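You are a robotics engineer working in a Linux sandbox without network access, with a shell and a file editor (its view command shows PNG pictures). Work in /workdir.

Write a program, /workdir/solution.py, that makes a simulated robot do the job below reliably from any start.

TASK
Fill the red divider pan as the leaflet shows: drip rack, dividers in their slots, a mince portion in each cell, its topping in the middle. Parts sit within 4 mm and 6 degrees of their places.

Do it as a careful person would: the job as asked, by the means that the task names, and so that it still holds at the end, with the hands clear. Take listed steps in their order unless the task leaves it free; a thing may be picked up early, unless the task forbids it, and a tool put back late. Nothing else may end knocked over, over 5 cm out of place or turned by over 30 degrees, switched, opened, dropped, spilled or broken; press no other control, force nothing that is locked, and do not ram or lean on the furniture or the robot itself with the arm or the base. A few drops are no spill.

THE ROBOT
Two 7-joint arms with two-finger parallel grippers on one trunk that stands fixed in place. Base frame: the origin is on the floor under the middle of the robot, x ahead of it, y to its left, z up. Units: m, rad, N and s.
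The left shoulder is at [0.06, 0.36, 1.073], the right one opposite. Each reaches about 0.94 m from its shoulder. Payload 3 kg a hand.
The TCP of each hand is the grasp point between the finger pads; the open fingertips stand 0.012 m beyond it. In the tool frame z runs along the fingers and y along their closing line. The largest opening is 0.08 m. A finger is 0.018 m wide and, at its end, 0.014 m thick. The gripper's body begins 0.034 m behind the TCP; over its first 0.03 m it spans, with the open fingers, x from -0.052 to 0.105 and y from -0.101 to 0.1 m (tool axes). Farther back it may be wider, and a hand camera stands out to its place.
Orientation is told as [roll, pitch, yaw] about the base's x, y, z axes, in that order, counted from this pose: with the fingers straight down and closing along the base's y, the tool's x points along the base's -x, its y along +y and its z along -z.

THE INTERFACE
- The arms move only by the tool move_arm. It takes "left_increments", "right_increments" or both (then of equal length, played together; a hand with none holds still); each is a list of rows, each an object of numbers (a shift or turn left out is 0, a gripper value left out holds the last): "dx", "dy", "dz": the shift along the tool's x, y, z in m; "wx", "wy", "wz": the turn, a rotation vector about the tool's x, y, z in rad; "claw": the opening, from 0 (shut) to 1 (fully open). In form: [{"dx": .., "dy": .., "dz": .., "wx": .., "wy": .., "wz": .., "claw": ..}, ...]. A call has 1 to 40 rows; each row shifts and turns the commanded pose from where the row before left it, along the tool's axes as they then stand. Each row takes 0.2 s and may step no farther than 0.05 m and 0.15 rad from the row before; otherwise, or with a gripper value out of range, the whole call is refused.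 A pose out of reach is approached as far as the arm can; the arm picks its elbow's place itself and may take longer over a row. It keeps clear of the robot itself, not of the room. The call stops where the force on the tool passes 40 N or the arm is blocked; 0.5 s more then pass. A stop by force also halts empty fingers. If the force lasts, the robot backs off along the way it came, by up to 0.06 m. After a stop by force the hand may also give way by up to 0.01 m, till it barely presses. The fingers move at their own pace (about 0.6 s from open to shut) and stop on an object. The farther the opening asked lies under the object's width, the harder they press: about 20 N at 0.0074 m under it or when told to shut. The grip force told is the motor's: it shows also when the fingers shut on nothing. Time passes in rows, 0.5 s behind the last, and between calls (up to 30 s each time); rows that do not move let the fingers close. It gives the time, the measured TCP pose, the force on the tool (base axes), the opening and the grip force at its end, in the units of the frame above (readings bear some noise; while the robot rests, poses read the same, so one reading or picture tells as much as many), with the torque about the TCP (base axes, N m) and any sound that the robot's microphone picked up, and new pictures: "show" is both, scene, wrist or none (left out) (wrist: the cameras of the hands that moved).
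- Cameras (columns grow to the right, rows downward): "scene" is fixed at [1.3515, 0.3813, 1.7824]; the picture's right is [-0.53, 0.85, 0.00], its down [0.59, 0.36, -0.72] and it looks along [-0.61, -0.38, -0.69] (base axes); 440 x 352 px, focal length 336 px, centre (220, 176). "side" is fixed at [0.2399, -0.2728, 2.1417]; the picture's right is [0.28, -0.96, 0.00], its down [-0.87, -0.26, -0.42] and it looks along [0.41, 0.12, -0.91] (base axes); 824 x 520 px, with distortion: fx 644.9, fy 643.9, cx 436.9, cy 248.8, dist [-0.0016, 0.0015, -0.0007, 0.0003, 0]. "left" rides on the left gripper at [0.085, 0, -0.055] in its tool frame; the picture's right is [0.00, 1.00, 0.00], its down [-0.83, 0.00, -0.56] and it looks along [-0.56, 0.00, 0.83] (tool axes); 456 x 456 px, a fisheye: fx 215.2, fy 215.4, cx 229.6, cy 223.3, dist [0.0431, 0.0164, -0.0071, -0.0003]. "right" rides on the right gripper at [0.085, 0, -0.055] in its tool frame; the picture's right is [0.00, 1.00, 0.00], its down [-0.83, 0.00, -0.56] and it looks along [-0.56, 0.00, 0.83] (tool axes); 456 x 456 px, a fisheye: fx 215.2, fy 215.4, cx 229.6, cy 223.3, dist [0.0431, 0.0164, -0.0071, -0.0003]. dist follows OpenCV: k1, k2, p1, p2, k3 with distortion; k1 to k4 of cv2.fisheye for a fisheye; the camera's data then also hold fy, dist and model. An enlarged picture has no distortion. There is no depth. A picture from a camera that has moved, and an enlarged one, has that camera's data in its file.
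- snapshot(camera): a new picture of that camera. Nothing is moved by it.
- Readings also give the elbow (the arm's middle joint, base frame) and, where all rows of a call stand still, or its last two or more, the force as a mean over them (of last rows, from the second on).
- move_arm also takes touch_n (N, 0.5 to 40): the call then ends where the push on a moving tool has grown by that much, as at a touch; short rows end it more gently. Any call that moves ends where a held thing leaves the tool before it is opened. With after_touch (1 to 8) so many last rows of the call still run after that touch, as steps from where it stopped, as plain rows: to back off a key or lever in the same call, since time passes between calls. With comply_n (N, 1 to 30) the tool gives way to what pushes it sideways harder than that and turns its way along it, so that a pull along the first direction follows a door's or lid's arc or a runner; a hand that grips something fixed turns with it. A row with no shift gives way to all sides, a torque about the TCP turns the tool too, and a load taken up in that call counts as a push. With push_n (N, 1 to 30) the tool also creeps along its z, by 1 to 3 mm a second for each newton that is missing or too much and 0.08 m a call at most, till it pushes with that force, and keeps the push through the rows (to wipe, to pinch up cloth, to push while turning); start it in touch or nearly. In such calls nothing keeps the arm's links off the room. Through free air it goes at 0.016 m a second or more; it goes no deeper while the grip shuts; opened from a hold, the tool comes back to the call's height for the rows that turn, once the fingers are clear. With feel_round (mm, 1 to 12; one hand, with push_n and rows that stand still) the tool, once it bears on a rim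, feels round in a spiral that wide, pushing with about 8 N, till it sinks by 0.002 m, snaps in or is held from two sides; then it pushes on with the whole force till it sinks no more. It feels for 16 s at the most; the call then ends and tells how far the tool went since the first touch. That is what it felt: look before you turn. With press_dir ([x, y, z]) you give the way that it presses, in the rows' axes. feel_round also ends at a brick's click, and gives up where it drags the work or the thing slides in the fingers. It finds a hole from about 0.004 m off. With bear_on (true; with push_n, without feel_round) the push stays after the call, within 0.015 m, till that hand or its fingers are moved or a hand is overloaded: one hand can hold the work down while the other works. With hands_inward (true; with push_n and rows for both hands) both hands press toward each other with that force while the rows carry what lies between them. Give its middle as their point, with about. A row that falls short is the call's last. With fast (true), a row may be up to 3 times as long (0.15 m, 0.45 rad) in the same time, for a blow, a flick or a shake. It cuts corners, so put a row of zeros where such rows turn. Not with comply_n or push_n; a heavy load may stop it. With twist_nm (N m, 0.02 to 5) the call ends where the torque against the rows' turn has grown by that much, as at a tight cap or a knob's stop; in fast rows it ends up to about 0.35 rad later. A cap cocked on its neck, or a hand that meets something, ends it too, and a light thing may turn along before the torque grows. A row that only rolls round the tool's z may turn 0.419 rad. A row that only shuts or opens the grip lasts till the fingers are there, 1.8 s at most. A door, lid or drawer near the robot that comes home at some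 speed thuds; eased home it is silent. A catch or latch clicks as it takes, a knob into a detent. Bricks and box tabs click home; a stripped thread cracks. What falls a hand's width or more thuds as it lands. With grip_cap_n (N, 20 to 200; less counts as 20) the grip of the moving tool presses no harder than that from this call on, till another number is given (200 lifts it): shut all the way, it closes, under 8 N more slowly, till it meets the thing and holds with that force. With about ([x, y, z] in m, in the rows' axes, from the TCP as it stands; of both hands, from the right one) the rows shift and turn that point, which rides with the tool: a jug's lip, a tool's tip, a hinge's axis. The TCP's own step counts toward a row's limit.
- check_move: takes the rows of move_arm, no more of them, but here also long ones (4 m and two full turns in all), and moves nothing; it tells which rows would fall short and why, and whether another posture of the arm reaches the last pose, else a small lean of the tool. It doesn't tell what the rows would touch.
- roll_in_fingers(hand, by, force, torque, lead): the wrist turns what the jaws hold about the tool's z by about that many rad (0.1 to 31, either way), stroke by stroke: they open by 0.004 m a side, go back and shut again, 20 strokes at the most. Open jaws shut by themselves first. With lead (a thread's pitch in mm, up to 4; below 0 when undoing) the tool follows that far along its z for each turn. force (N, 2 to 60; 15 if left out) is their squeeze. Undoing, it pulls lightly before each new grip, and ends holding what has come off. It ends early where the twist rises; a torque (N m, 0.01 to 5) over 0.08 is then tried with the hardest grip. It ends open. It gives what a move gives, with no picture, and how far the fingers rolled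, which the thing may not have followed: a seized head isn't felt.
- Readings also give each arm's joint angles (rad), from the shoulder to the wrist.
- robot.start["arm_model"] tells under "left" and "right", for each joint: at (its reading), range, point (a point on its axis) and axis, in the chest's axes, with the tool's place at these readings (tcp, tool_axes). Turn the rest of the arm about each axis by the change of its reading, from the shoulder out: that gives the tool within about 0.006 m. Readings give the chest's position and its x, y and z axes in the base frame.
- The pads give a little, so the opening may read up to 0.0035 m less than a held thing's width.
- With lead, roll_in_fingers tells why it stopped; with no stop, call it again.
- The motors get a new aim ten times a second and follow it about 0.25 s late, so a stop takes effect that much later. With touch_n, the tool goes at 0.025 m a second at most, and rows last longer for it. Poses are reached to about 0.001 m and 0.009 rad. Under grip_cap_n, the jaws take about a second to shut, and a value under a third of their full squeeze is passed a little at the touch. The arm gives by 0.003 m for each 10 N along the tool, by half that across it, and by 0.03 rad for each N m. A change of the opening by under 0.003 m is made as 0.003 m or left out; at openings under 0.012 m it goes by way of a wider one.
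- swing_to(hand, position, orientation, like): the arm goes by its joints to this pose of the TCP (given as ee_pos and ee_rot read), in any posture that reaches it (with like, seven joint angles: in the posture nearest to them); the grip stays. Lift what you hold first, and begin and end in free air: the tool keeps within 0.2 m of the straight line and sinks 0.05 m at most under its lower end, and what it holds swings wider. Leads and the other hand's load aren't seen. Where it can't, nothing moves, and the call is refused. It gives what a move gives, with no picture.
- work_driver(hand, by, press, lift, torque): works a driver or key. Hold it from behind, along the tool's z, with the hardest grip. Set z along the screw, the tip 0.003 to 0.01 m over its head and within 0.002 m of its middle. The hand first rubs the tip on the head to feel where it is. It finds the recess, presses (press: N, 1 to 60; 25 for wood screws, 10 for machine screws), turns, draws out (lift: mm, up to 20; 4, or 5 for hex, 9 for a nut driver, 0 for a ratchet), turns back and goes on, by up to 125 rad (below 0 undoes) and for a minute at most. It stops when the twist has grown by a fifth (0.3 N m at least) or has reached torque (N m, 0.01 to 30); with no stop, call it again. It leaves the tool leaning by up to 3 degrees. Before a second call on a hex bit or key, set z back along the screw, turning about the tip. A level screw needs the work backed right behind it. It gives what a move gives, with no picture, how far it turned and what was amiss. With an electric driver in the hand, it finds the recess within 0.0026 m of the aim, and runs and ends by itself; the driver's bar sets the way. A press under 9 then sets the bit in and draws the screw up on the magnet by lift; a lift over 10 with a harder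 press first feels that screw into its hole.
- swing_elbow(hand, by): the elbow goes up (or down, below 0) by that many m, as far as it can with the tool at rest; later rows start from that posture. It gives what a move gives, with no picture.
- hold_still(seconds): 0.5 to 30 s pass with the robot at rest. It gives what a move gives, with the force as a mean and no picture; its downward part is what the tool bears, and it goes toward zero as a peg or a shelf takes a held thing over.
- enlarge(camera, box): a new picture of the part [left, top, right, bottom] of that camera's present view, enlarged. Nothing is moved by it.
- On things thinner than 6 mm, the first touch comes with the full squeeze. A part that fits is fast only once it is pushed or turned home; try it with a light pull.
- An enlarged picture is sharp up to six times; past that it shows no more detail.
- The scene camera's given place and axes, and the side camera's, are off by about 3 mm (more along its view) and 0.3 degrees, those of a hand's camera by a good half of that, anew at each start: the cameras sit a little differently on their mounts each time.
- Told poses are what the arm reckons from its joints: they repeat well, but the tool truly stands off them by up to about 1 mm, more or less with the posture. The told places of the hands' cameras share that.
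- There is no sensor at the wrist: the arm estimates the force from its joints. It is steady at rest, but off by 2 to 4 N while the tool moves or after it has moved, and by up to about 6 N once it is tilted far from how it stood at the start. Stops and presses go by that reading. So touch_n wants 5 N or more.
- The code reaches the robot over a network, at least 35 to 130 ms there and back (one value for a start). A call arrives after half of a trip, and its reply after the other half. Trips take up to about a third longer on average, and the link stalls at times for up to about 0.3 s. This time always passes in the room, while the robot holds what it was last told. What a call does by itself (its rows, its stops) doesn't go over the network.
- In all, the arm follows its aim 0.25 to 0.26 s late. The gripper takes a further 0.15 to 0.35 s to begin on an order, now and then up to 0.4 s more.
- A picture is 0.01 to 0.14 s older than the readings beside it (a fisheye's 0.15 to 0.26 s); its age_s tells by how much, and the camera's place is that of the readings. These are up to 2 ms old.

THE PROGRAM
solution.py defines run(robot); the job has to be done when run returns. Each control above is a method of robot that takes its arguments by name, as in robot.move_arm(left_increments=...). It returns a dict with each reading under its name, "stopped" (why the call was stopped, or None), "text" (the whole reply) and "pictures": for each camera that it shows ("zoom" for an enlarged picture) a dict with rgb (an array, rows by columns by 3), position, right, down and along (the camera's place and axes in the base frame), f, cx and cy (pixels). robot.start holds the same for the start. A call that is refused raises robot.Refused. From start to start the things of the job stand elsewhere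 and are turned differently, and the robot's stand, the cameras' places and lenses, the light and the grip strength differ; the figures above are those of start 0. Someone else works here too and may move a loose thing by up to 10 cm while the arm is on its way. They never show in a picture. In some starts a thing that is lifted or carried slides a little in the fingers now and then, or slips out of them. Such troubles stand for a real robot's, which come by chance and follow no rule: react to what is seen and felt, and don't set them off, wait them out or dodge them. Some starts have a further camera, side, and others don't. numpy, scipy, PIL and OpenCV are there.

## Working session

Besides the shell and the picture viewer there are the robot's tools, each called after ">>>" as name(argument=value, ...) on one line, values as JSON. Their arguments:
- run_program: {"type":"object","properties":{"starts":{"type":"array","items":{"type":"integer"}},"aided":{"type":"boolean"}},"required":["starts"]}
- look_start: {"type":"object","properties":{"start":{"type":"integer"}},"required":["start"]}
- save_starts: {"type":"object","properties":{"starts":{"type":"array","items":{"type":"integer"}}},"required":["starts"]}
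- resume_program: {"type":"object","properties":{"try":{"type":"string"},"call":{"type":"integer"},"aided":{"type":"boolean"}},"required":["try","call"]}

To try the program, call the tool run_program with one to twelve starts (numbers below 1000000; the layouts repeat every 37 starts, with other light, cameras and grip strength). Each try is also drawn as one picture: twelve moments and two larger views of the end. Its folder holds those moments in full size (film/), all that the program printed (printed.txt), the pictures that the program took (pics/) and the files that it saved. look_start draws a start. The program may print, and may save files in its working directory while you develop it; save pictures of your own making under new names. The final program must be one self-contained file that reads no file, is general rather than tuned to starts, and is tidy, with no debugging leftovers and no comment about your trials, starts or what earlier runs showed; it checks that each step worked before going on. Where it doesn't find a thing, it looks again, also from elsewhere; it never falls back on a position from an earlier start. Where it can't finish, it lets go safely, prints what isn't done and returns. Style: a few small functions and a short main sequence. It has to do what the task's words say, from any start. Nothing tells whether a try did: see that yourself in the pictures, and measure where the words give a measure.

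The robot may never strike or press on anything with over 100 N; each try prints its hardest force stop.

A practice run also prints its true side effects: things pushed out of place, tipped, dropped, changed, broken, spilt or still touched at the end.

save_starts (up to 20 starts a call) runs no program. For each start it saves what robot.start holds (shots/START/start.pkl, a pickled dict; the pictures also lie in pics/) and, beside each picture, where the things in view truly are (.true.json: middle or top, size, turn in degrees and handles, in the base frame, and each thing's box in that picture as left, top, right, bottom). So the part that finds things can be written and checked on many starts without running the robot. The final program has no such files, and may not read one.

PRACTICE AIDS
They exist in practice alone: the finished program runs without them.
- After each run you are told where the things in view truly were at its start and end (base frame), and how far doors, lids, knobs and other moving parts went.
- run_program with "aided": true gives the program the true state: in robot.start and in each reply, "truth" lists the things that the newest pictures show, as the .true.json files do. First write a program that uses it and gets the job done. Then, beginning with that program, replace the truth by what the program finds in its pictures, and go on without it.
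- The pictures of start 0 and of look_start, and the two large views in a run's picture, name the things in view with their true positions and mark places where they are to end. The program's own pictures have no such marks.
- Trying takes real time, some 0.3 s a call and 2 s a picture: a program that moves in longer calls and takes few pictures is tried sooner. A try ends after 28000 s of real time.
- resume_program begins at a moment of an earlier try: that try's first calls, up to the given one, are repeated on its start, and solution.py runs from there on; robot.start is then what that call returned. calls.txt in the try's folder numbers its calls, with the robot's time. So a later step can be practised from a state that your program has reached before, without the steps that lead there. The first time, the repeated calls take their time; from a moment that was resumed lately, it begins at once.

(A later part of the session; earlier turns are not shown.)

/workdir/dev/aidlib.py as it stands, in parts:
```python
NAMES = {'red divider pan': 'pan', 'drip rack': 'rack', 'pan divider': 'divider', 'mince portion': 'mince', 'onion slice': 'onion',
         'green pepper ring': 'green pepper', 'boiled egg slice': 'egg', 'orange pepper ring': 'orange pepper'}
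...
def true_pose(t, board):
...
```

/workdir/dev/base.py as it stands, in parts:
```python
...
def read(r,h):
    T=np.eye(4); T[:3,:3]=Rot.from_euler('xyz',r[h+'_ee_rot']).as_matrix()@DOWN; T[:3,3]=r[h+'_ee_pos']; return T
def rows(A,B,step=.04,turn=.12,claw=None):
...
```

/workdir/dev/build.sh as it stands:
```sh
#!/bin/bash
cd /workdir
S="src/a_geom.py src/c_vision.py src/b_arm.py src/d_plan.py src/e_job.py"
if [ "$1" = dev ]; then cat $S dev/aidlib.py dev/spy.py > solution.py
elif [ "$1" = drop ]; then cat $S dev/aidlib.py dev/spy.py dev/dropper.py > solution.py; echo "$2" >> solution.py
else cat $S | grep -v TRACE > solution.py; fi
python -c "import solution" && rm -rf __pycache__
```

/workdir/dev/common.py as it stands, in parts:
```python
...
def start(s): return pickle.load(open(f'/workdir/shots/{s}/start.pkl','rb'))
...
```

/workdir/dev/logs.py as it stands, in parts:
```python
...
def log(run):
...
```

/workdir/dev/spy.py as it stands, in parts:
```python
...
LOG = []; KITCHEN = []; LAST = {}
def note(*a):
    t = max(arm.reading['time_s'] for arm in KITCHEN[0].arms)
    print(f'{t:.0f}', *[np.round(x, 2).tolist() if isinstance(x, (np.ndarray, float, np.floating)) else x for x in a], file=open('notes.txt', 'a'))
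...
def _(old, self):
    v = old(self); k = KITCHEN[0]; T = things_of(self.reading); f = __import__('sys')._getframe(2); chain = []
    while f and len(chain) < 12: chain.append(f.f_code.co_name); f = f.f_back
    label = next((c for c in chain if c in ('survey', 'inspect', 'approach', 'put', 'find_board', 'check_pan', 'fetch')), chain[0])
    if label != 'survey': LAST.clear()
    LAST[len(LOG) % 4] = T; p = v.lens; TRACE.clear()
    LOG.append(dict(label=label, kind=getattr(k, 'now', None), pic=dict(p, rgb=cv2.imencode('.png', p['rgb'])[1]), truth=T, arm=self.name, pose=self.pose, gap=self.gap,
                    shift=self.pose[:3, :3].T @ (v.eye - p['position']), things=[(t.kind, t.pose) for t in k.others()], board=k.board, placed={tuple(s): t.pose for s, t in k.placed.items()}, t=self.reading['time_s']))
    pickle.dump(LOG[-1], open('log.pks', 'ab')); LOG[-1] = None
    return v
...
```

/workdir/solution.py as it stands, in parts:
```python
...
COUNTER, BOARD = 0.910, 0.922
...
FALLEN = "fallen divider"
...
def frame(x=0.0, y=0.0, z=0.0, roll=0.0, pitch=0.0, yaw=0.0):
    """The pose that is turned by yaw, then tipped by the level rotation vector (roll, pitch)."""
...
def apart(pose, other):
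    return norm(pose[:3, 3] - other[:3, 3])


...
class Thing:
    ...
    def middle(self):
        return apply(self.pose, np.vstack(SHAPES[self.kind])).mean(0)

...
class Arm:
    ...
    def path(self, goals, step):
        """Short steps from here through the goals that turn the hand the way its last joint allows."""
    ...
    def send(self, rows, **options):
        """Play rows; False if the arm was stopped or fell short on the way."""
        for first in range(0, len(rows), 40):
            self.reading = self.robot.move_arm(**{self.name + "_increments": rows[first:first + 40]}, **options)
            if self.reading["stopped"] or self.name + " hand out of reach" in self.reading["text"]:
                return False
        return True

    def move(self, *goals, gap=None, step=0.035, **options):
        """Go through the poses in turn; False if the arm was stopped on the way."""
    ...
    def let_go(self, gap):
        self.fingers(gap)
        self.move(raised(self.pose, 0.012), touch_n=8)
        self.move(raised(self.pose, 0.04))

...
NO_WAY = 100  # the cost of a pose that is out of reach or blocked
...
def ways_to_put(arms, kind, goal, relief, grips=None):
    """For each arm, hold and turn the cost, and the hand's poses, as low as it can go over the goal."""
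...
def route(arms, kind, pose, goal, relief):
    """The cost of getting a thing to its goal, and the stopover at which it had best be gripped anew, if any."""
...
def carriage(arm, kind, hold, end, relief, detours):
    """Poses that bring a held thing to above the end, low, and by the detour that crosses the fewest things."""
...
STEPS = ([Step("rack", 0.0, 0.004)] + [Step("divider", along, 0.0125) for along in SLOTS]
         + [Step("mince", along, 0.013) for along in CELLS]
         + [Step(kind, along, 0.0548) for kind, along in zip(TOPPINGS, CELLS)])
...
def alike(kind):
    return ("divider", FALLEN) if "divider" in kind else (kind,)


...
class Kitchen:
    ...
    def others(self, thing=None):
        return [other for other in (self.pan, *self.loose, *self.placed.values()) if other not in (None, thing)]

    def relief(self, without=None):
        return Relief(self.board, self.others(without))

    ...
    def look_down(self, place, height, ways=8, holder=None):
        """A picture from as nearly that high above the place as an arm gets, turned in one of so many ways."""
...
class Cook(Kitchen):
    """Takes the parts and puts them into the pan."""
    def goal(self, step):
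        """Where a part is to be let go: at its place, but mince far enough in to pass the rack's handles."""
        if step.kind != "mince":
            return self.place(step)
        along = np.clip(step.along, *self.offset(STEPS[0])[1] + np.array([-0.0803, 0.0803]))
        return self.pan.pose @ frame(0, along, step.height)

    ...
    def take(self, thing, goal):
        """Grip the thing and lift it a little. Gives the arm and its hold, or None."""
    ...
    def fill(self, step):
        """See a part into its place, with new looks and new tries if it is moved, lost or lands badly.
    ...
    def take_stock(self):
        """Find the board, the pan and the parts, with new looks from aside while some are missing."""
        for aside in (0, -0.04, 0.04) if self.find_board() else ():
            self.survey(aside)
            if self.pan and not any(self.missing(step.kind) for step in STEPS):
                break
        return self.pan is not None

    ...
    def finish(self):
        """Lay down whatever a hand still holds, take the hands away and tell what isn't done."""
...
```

View /workdir/out/b.png

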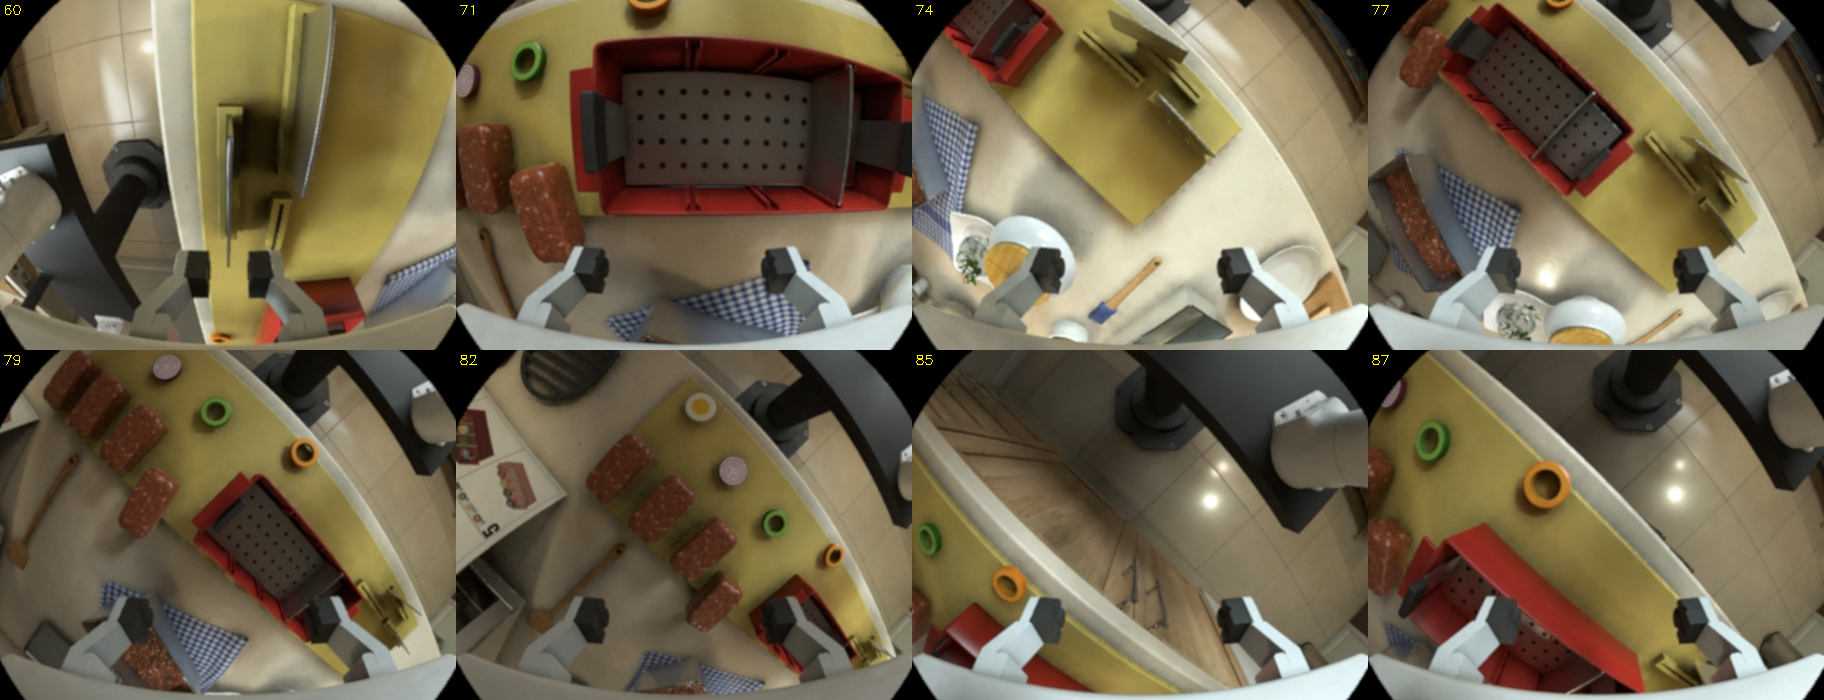

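View /workdir/out/a.png

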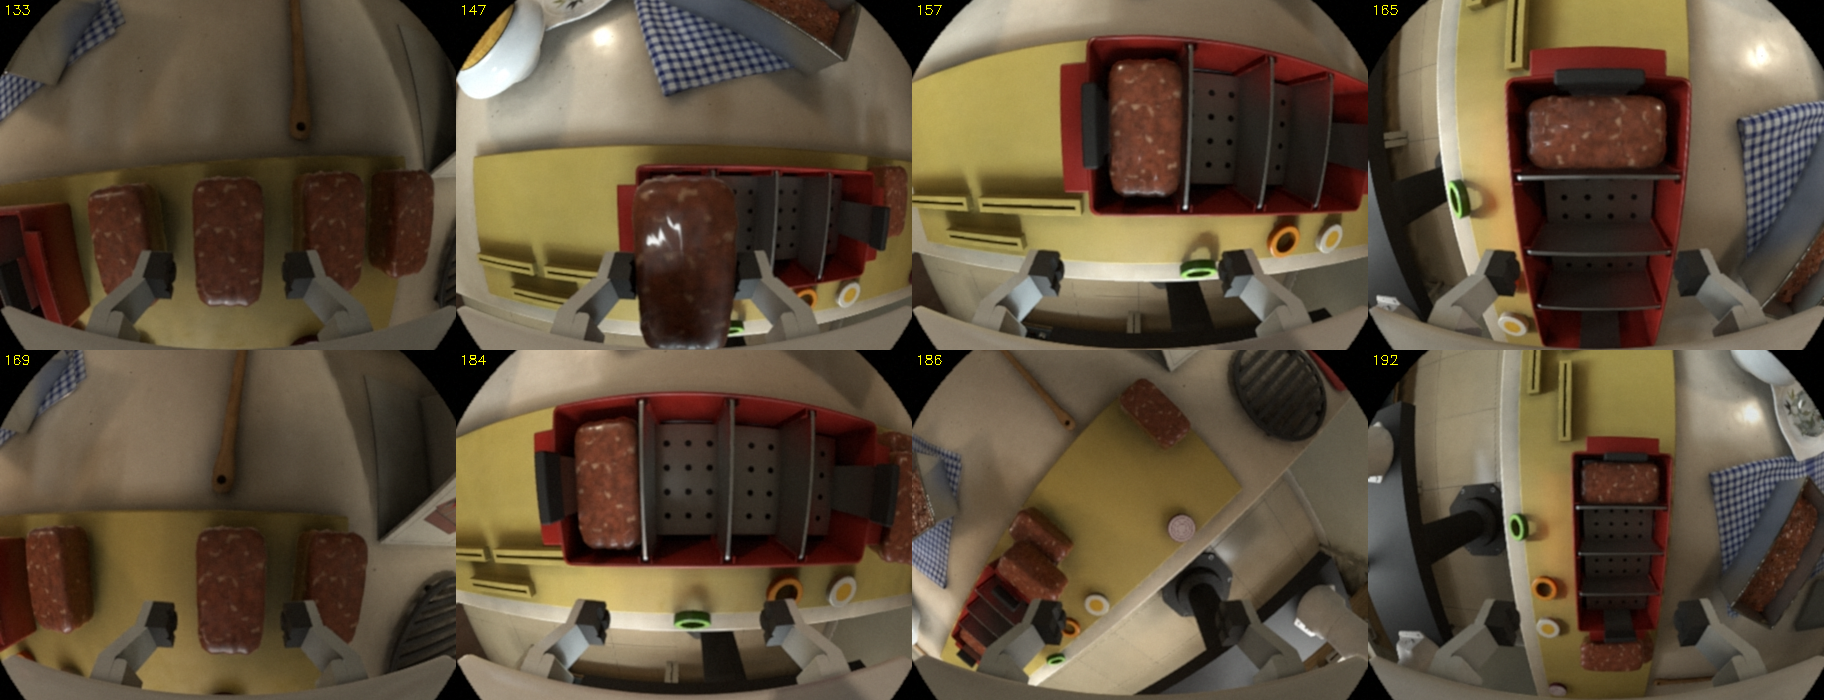

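```bash
cd /workdir; cat dev/dropper.py; python - <<'EOF'
import glob,re,numpy as np
n=0
for f in sorted(glob.glob('runs/0[1234]*/notes.txt')):
    if int(f[5:8])<14: continue
    L=open(f).read().split('\n')
    if 'DROP_MAX =' in open(f[:-9]+'solution.py').read() or 'BOARD_AT' in open(f[:-9]+'solution.py').read(): continue
    n+=1
    for i,l in enumerate(L):
        w=l.split()
        if len(w)>2 and w[1]=='LOST':
            st=[x for x in L[max(0,i-6):i] if 'left the tool' in x]; pin=[x for x in L[:i] if ' pinch ' in x]
            if st and pin:
                nxt=[x for x in L[i:i+3] if 'true' in x]
                print(f[5:-10],' '.join(w[2:]),'dt',int(st[-1].split()[0])-int(pin[-1].split()[0]),st[-1].split('the ')[-1], '|',nxt[0].split('true')[1] if nxt else '', '| end:', open(f[:-9]+'printed.txt').read().count('Not done'))
print(n)
EOF
```

```text
# practice only: open the fingers part way along some carries, to rehearse the recoveries
DROP_RNG = []; DROPPED = []
plain_carriage = carriage
def carriage(arm, kind, hold, end, relief, detours):
    poses = plain_carriage(arm, kind, hold, end, relief, detours)
    if not DROP_RNG: DROP_RNG.append(np.random.default_rng(int(arm.robot.start['left_ee_pos'][0] * 1e4) + int(arm.robot.start['right_ee_pos'][0] * 1e6)))
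    rng = DROP_RNG[0]; group = 'top' if kind in TOPPINGS else kind
    if apart(arm.pose, end) > 0.09 and DROPPED.count(group) < DROP_MAX.get(group, 0) and rng.random() < DROP_P[group]:
        DROPPED.append(group); n = 1 + int(rng.random() ** 1.3 * len(poses))
        if arm.move(*poses[:n]):
            gap = arm.gap; note('DROPPING', kind, n, len(poses), (apply(inv(relief.board), (arm.pose @ inv(hold))[None, :3, 3])[0] / MM).round())
            arm.fingers(gap + 0.006); arm.fingers(max(gap - 0.003, 0))
            return [arm.pose]
    return poses
019_start58 mince dt 4 [787.0, -153.7, 978.3] 44.4 0.1 |  [-0.8, 53.7, 0.0] 0 1 | end: 0
019_start58 mince dt 3 [795.3, -131.1, 978.2] 44.4 0.1 |  [-0.8, 53.7, 0.0] 0 1 | end: 0
023_start57 onion dt 4 [623.5, 99.3, 968.2] 38.1 0.0 |  [-112.0, -82.5, -55.3] 0 0 | end: 0
023_start57 orange pepper dt 12 [736.3, 1.8, 1010.0] 38.4 1.5 |  [2.0, -3.5, -0.3] 0 -0 | end: 0
023_start63 rack dt 2 [801.6, 301.0, 1080.6] 0.0 20.3 |  [35.0, 270.0, -4.0] 0 -5 | end: 11
023_start63 divider dt 3 [705.7, 320.3, 1041.7] 0.0 22.8 |  [-87.0, 131.5, -24.0] 90 -7 | end: 11
023_start66 divider dt 3 [666.0, 206.9, 1046.3] 0.0 24.1 |  [-44.0, 130.5, -28.0] 105 8 | end: 11
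023_start67 divider dt 3 [710.2, 201.1, 1075.5] 0.0 31.1 |  [1.0, 53.5, 0.0] 0 0 | end: 9
023_start69 divider dt 3 [613.3, 284.2, 998.8] 0.0 31.4 |  [1.0, 54.7, 0.0] 0 0 | end: 9
041_start85 divider dt 3 [689.9, 277.8, 999.4] 0.0 19.2 |  [0.0, 54.5, 0.0] 0 0 | end: 0
041_start85 mince dt 2 [759.5, -165.9, 1038.9] 44.1 0.1 |  [0.6, 53.5, 0.0] 0 1 | end: 0
041_start87 divider dt 4 [667.9, 348.7, 995.7] 0.0 17.3 |  [1.0, 53.0, 0.0] 0 0 | end: 0
043_start106 rack dt 3 [726.6, 366.4, 1071.6] 0.0 20.0 |  [-63.7, 251.8, -4.0] 0 8 | end: 0
043_start106 divider dt 2 [610.3, 302.5, 997.6] 0.0 18.3 |  [0.5, 54.9, 0.0] 0 0 | end: 0
043_start95 mince dt 6 [746.3, 196.6, 1000.2] 45.1 0.0 |  [-155.0, -62.6, -13.0] 0 -43 | end: 0
043_start95 mince dt 5 [834.2, 157.3, 1051.9] 44.0 0.1 |  [-125.6, -15.6, -13.0] 0 8 | end: 0
043_start98 divider dt 30 [756.1, 142.7, 1145.6] 0.0 18.0 |  [-97.0, -84.5, -4.0] 67 -43 | end: 6
043_start98 mince dt 2 [819.5, -56.1, 1019.6] 43.5 0.0 |  [17.8, -245.2, -13.0] 0 3 | end: 6
043_start98 mince dt 3 [820.6, -57.0, 1018.9] 43.4 0.0 |  [17.8, -245.2, -13.0] 0 3 | end: 6
043_start98 mince dt 4 [685.5, 101.3, 980.4] 43.5 0.3 |  [0.4, 64.5, 11.0] 26 0 | end: 6
043_start98 mince dt 4 [711.5, 135.1, 1037.4] 44.4 0.1 |  [-0.6, 64.5, 11.0] 26 0 | end: 6
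76
```

```bash
cd /workdir; cat dev/aidlib.py; cat > dev/collect.py <<'EOF'


def around(cook, lead):
    return [cook.look_down(frame(*lead[:2] + (x, y), BOARD), 0.21) for x, y in ((0.06, 0), (0, 0.06), (-0.06, 0), (0, -0.06))]


def plain_run(robot):
    cook = Cook(robot); rng = np.random.default_rng(int(robot.start['left_ee_pos'][0] * 1e4) + int(robot.start['right_ee_pos'][0] * 1e6))
    cook.take_stock(); cook.fill(STEPS[0]); used = []
    for step in STEPS[1:7]:
        cook.now = step.kind; goal = cook.goal(step)
        routes = [(*route(cook.arms, t.kind, t.pose, goal, cook.relief(t)), t) for t in cook.loose if t.kind == step.kind and t not in used]
        if not routes: continue
        cost, stopover, thing = min(routes, key=lambda o: o[0] + 20 * apart(o[2].pose, goal))
        taken = cost < NO_WAY and cook.take(thing, goal if stopover is None else stopover)
        if not taken: continue
        arm, hold = taken; relief = cook.relief(thing); used.append(thing)
        costs, poses = ways_to_put([arm], step.kind, goal, relief, hold[None]); aim = poses[0, costs.argmin()]
        way = carriage(arm, step.kind, hold, aim, relief, [cook.pan.pose @ frame(x) @ inv(cook.pan.pose) for x in (0, .115, -.115)])
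        n = int(rng.integers(1, 7 if step.kind == 'divider' else 9)); send = arm.send; gap = arm.gap
        def dropping(rows, **o):
            rows[max(len(rows) - 3, 0)]['claw'] = (gap + .005) / .08; return send(rows, **o)
        arm.send = dropping; arm.move(*way[:n + 2]); del arm.send
        lead = (arm.pose @ inv(hold))[:3, 3]; arm.let_go(gap + .008); cook.loose.remove(thing)
        first = len(LOG); around(cook, lead)
        T = {tuple(t['centre']): t for TT in LAST.values() for t in TT if NAMES.get(t['name']) == step.kind}
        known = [t.middle() for t in cook.others() if t.kind in alike(step.kind)]
        T = sorted(T.values(), key=lambda t: -min([norm(t['centre'] - k) for k in known] + [9]))
        if not T: note('CASE none'); continue
        t = T[0]; note('CASE', first, step.kind, n, 'lead', lead * 1000, 'off', (t['centre'] - lead) * 1000, 'z', (t['centre'][2] - BOARD) * 1000, 'tilt', t['tilt'], 'yaw', t['yaw'], t['size'])
        pickle.dump((first, step.kind, lead, t), open('cases.pks', 'ab'))
        if step.kind == 'divider':
            thing.kind = FALLEN if t['tilt'] > 45 else 'divider'; x, y, z = t['centre']
            thing.pose = frame(x, y, z - (.0245 if t['tilt'] <= 45 else .001), yaw=np.radians(t['yaw']))
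        else: thing.pose = true_pose(t, cook.board)
        cook.loose.append(thing)
    cook.finish()
EOF
dev/build.sh dev; sed -i "s/if c in ('survey', 'inspect',/if c in ('around', 'survey', 'inspect',/; s/if label != 'survey': LAST.clear()/if label not in ('survey', 'around'): LAST.clear()/" dev/spy.py; dev/build.sh dev; cat dev/collect.py >> solution.py; python -c "import solution"; rm -rf __pycache__; grep -h "fallen divider" runs/043_start98/notes.txt | head -3; python - <<'EOF'
import sys; sys.path.insert(0,'dev')
from logs import *
L=log('043_start98')
for i in (20,43,46): print([t for t in L[i]['truth'] if 'pan divider'==t['name']])
EOF
```

```text
NAMES = {'red divider pan': 'pan', 'drip rack': 'rack', 'pan divider': 'divider', 'mince portion': 'mince', 'onion slice': 'onion',
         'green pepper ring': 'green pepper', 'boiled egg slice': 'egg', 'orange pepper ring': 'orange pepper'}
HEIGHT = dict(pan=.062, rack=.084, divider=.049, mince=.042)


def true_pose(t, board):
    kind = NAMES[t['name']]
    yaw = np.radians(t['yaw']) + (0 if kind == 'divider' else np.pi / 2)
    e = (inv(board) @ [*t['centre'], 1])[:2]
    out = np.array([np.sign(e[0]), 0]) if abs(e[0]) - .11 > abs(e[1]) - .42 else np.array([0, np.sign(e[1])])
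    if kind == 'rack':
        out = np.array([-np.sin(yaw), np.cos(yaw)]); out *= np.sign(out[1])
    tilt = np.radians(t['tilt']) * np.array([-out[1], out[0]])
    return frame(*t['centre'], *tilt, wrapped(yaw, np.pi)) @ frame(z=-HEIGHT.get(kind, .011) / 2)


def true_board(T):
    b = [t for t in T if t['name'] == 'long yellow board']
    if b:
        return frame(*b[0]['centre'][:2], BOARD, yaw=np.radians(b[0]['yaw'] + 90))
    dv = sorted([t['centre'] for t in T if t['name'] == 'pan divider'])
    return frame(dv[0][0] + .085, dv[0][1] - .29, BOARD)
166 pre 20 fallen divider 0.77 err[-0.2, 0.3, 0.7] tilt 39/67 yaw -6.3
166 HUNT 20 0.77 ('fallen divider', 'err[-0.2, 0.3, 0.7] tilt 39/67 yaw -6.3')
166    fallen divider err[-0.2, 0.3, 0.7] tilt 39/67 yaw -6.3
[{'name': 'pan divider', 'centre': [0.723, 0.515, 0.946], 'size': [0.104, 0.002, 0.049], 'yaw': -90.0, 'tilt': 0, 'foot_top_z': [0.922, 0.971]}, {'name': 'pan divider', 'centre': [0.703, 0.132, 0.955], 'size': [0.104, 0.002, 0.049], 'yaw': -133.0, 'tilt': 67, 'foot_top_z': [0.921, 0.989]}, {'name': 'pan divider', 'centre': [0.68, 0.45, 0.946], 'size': [0.104, 0.002, 0.049], 'yaw': -90.0, 'tilt': 0, 'foot_top_z': [0.922, 0.971]}]
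[{'name': 'pan divider', 'centre': [0.803, 0.18, 0.959], 'size': [0.104, 0.002, 0.049], 'yaw': 0.0, 'tilt': 0, 'foot_top_z': [0.935, 0.984]}, {'name': 'pan divider', 'centre': [0.696, 0.139, 0.923], 'size': [0.104, 0.002, 0.049], 'yaw': -124.0, 'tilt': 90, 'foot_top_z': [0.922, 0.924]}, {'name': 'pan divider', 'centre': [0.803, 0.235, 0.959], 'size': [0.104, 0.002, 0.049], 'yaw': 0.0, 'tilt': 0, 'foot_top_z': [0.935, 0.984]}]
[{'name': 'pan divider', 'centre': [0.803, 0.18, 0.959], 'size': [0.104, 0.002, 0.049], 'yaw': 0.0, 'tilt': 0, 'foot_top_z': [0.935, 0.984]}, {'name': 'pan divider', 'centre': [0.696, 0.138, 0.923], 'size': [0.104, 0.002, 0.049], 'yaw': -124.0, 'tilt': 90, 'foot_top_z': [0.922, 0.924]}, {'name': 'pan divider', 'centre': [0.803, 0.235, 0.959], 'size': [0.104, 0.002, 0.049], 'yaw': 0.0, 'tilt': 0, 'foot_top_z': [0.935, 0.984]}]
```

```bash
cd /workdir; ls; ls dev out src; wc -l src/*.py; cat dev/build.sh; cat dev/collect.py
```

```text
dev
out
pics
runs
shots
solution.py
src
start0
dev:
acc.py
acc2.py
acc3.py
aid1.py
aidlib.py
base.py
build.sh
cal.py
collect.py
common.py
d005.npy
d007.npy
divset.py
divstat.py
divtest.py
dropper.py
ends.py
exp1.py
exp2.py
exp3.py
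heldset.py
heldtest.py
holdertest.py
logs.py
meas.py
mont.py
pics.py
plantest.py
rdiv.sh
reach.py
resume_div.py
resume_entry.py
resume_side.py
resume_square.py
slips.py
spy.py
sub.py
summ.py
t_board.py
t_egg.py
t_egg2.py
t_fall.py
t_grip.py
t_hunt.py
t_off.py
t_pan.py
t_rib.py
t_stand.py
t_survey.py
vt.py

out:
a.png
b.png
div.pkl
held.pkl
lay.png
leaf.png
m0.png
m1.png
m2.png
m3.png
solution_045.py
src_045

src:
a_geom.py
b_arm.py
c_vision.py
d_plan.py
e_job.py
  124 src/a_geom.py
  168 src/b_arm.py
  268 src/c_vision.py
  219 src/d_plan.py
  499 src/e_job.py
 1278 total
#!/bin/bash
cd /workdir
S="src/a_geom.py src/c_vision.py src/b_arm.py src/d_plan.py src/e_job.py"
if [ "$1" = dev ]; then cat $S dev/aidlib.py dev/spy.py > solution.py
elif [ "$1" = drop ]; then cat $S dev/aidlib.py dev/spy.py dev/dropper.py > solution.py; echo "$2" >> solution.py
else cat $S | grep -v TRACE > solution.py; fi
python -c "import solution" && rm -rf __pycache__


def around(cook, lead):
    return [cook.look_down(frame(*lead[:2] + (x, y), BOARD), 0.21) for x, y in ((0.06, 0), (0, 0.06), (-0.06, 0), (0, -0.06))]


def plain_run(robot):
    cook = Cook(robot); rng = np.random.default_rng(int(robot.start['left_ee_pos'][0] * 1e4) + int(robot.start['right_ee_pos'][0] * 1e6))
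    cook.take_stock(); cook.fill(STEPS[0]); used = []
    for step in STEPS[1:7]:
        cook.now = step.kind; goal = cook.goal(step)
        routes = [(*route(cook.arms, t.kind, t.pose, goal, cook.relief(t)), t) for t in cook.loose if t.kind == step.kind and t not in used]
        if not routes: continue
        cost, stopover, thing = min(routes, key=lambda o: o[0] + 20 * apart(o[2].pose, goal))
        taken = cost < NO_WAY and cook.take(thing, goal if stopover is None else stopover)
        if not taken: continue
        arm, hold = taken; relief = cook.relief(thing); used.append(thing)
        costs, poses = ways_to_put([arm], step.kind, goal, relief, hold[None]); aim = poses[0, costs.argmin()]
        way = carriage(arm, step.kind, hold, aim, relief, [cook.pan.pose @ frame(x) @ inv(cook.pan.pose) for x in (0, .115, -.115)])
        n = int(rng.integers(1, 7 if step.kind == 'divider' else 9)); send = arm.send; gap = arm.gap
        def dropping(rows, **o):
            rows[max(len(rows) - 3, 0)]['claw'] = (gap + .005) / .08; return send(rows, **o)
        arm.send = dropping; arm.move(*way[:n + 2]); del arm.send
        lead = (arm.pose @ inv(hold))[:3, 3]; arm.let_go(gap + .008); cook.loose.remove(thing)
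        first = len(LOG); around(cook, lead)
        T = {tuple(t['centre']): t for TT in LAST.values() for t in TT if NAMES.get(t['name']) == step.kind}
        known = [t.middle() for t in cook.others() if t.kind in alike(step.kind)]
        T = sorted(T.values(), key=lambda t: -min([norm(t['centre'] - k) for k in known] + [9]))
        if not T: note('CASE none'); continue
        t = T[0]; note('CASE', first, step.kind, n, 'lead', lead * 1000, 'off', (t['centre'] - lead) * 1000, 'z', (t['centre'][2] - BOARD) * 1000, 'tilt', t['tilt'], 'yaw', t['yaw'], t['size'])
        pickle.dump((first, step.kind, lead, t), open('cases.pks', 'ab'))
        if step.kind == 'divider':
            thing.kind = FALLEN if t['tilt'] > 45 else 'divider'; x, y, z = t['centre']
            thing.pose = frame(x, y, z - (.0245 if t['tilt'] <= 45 else .001), yaw=np.radians(t['yaw']))
        else: thing.pose = true_pose(t, cook.board)
        cook.loose.append(thing)
    cook.finish()
```

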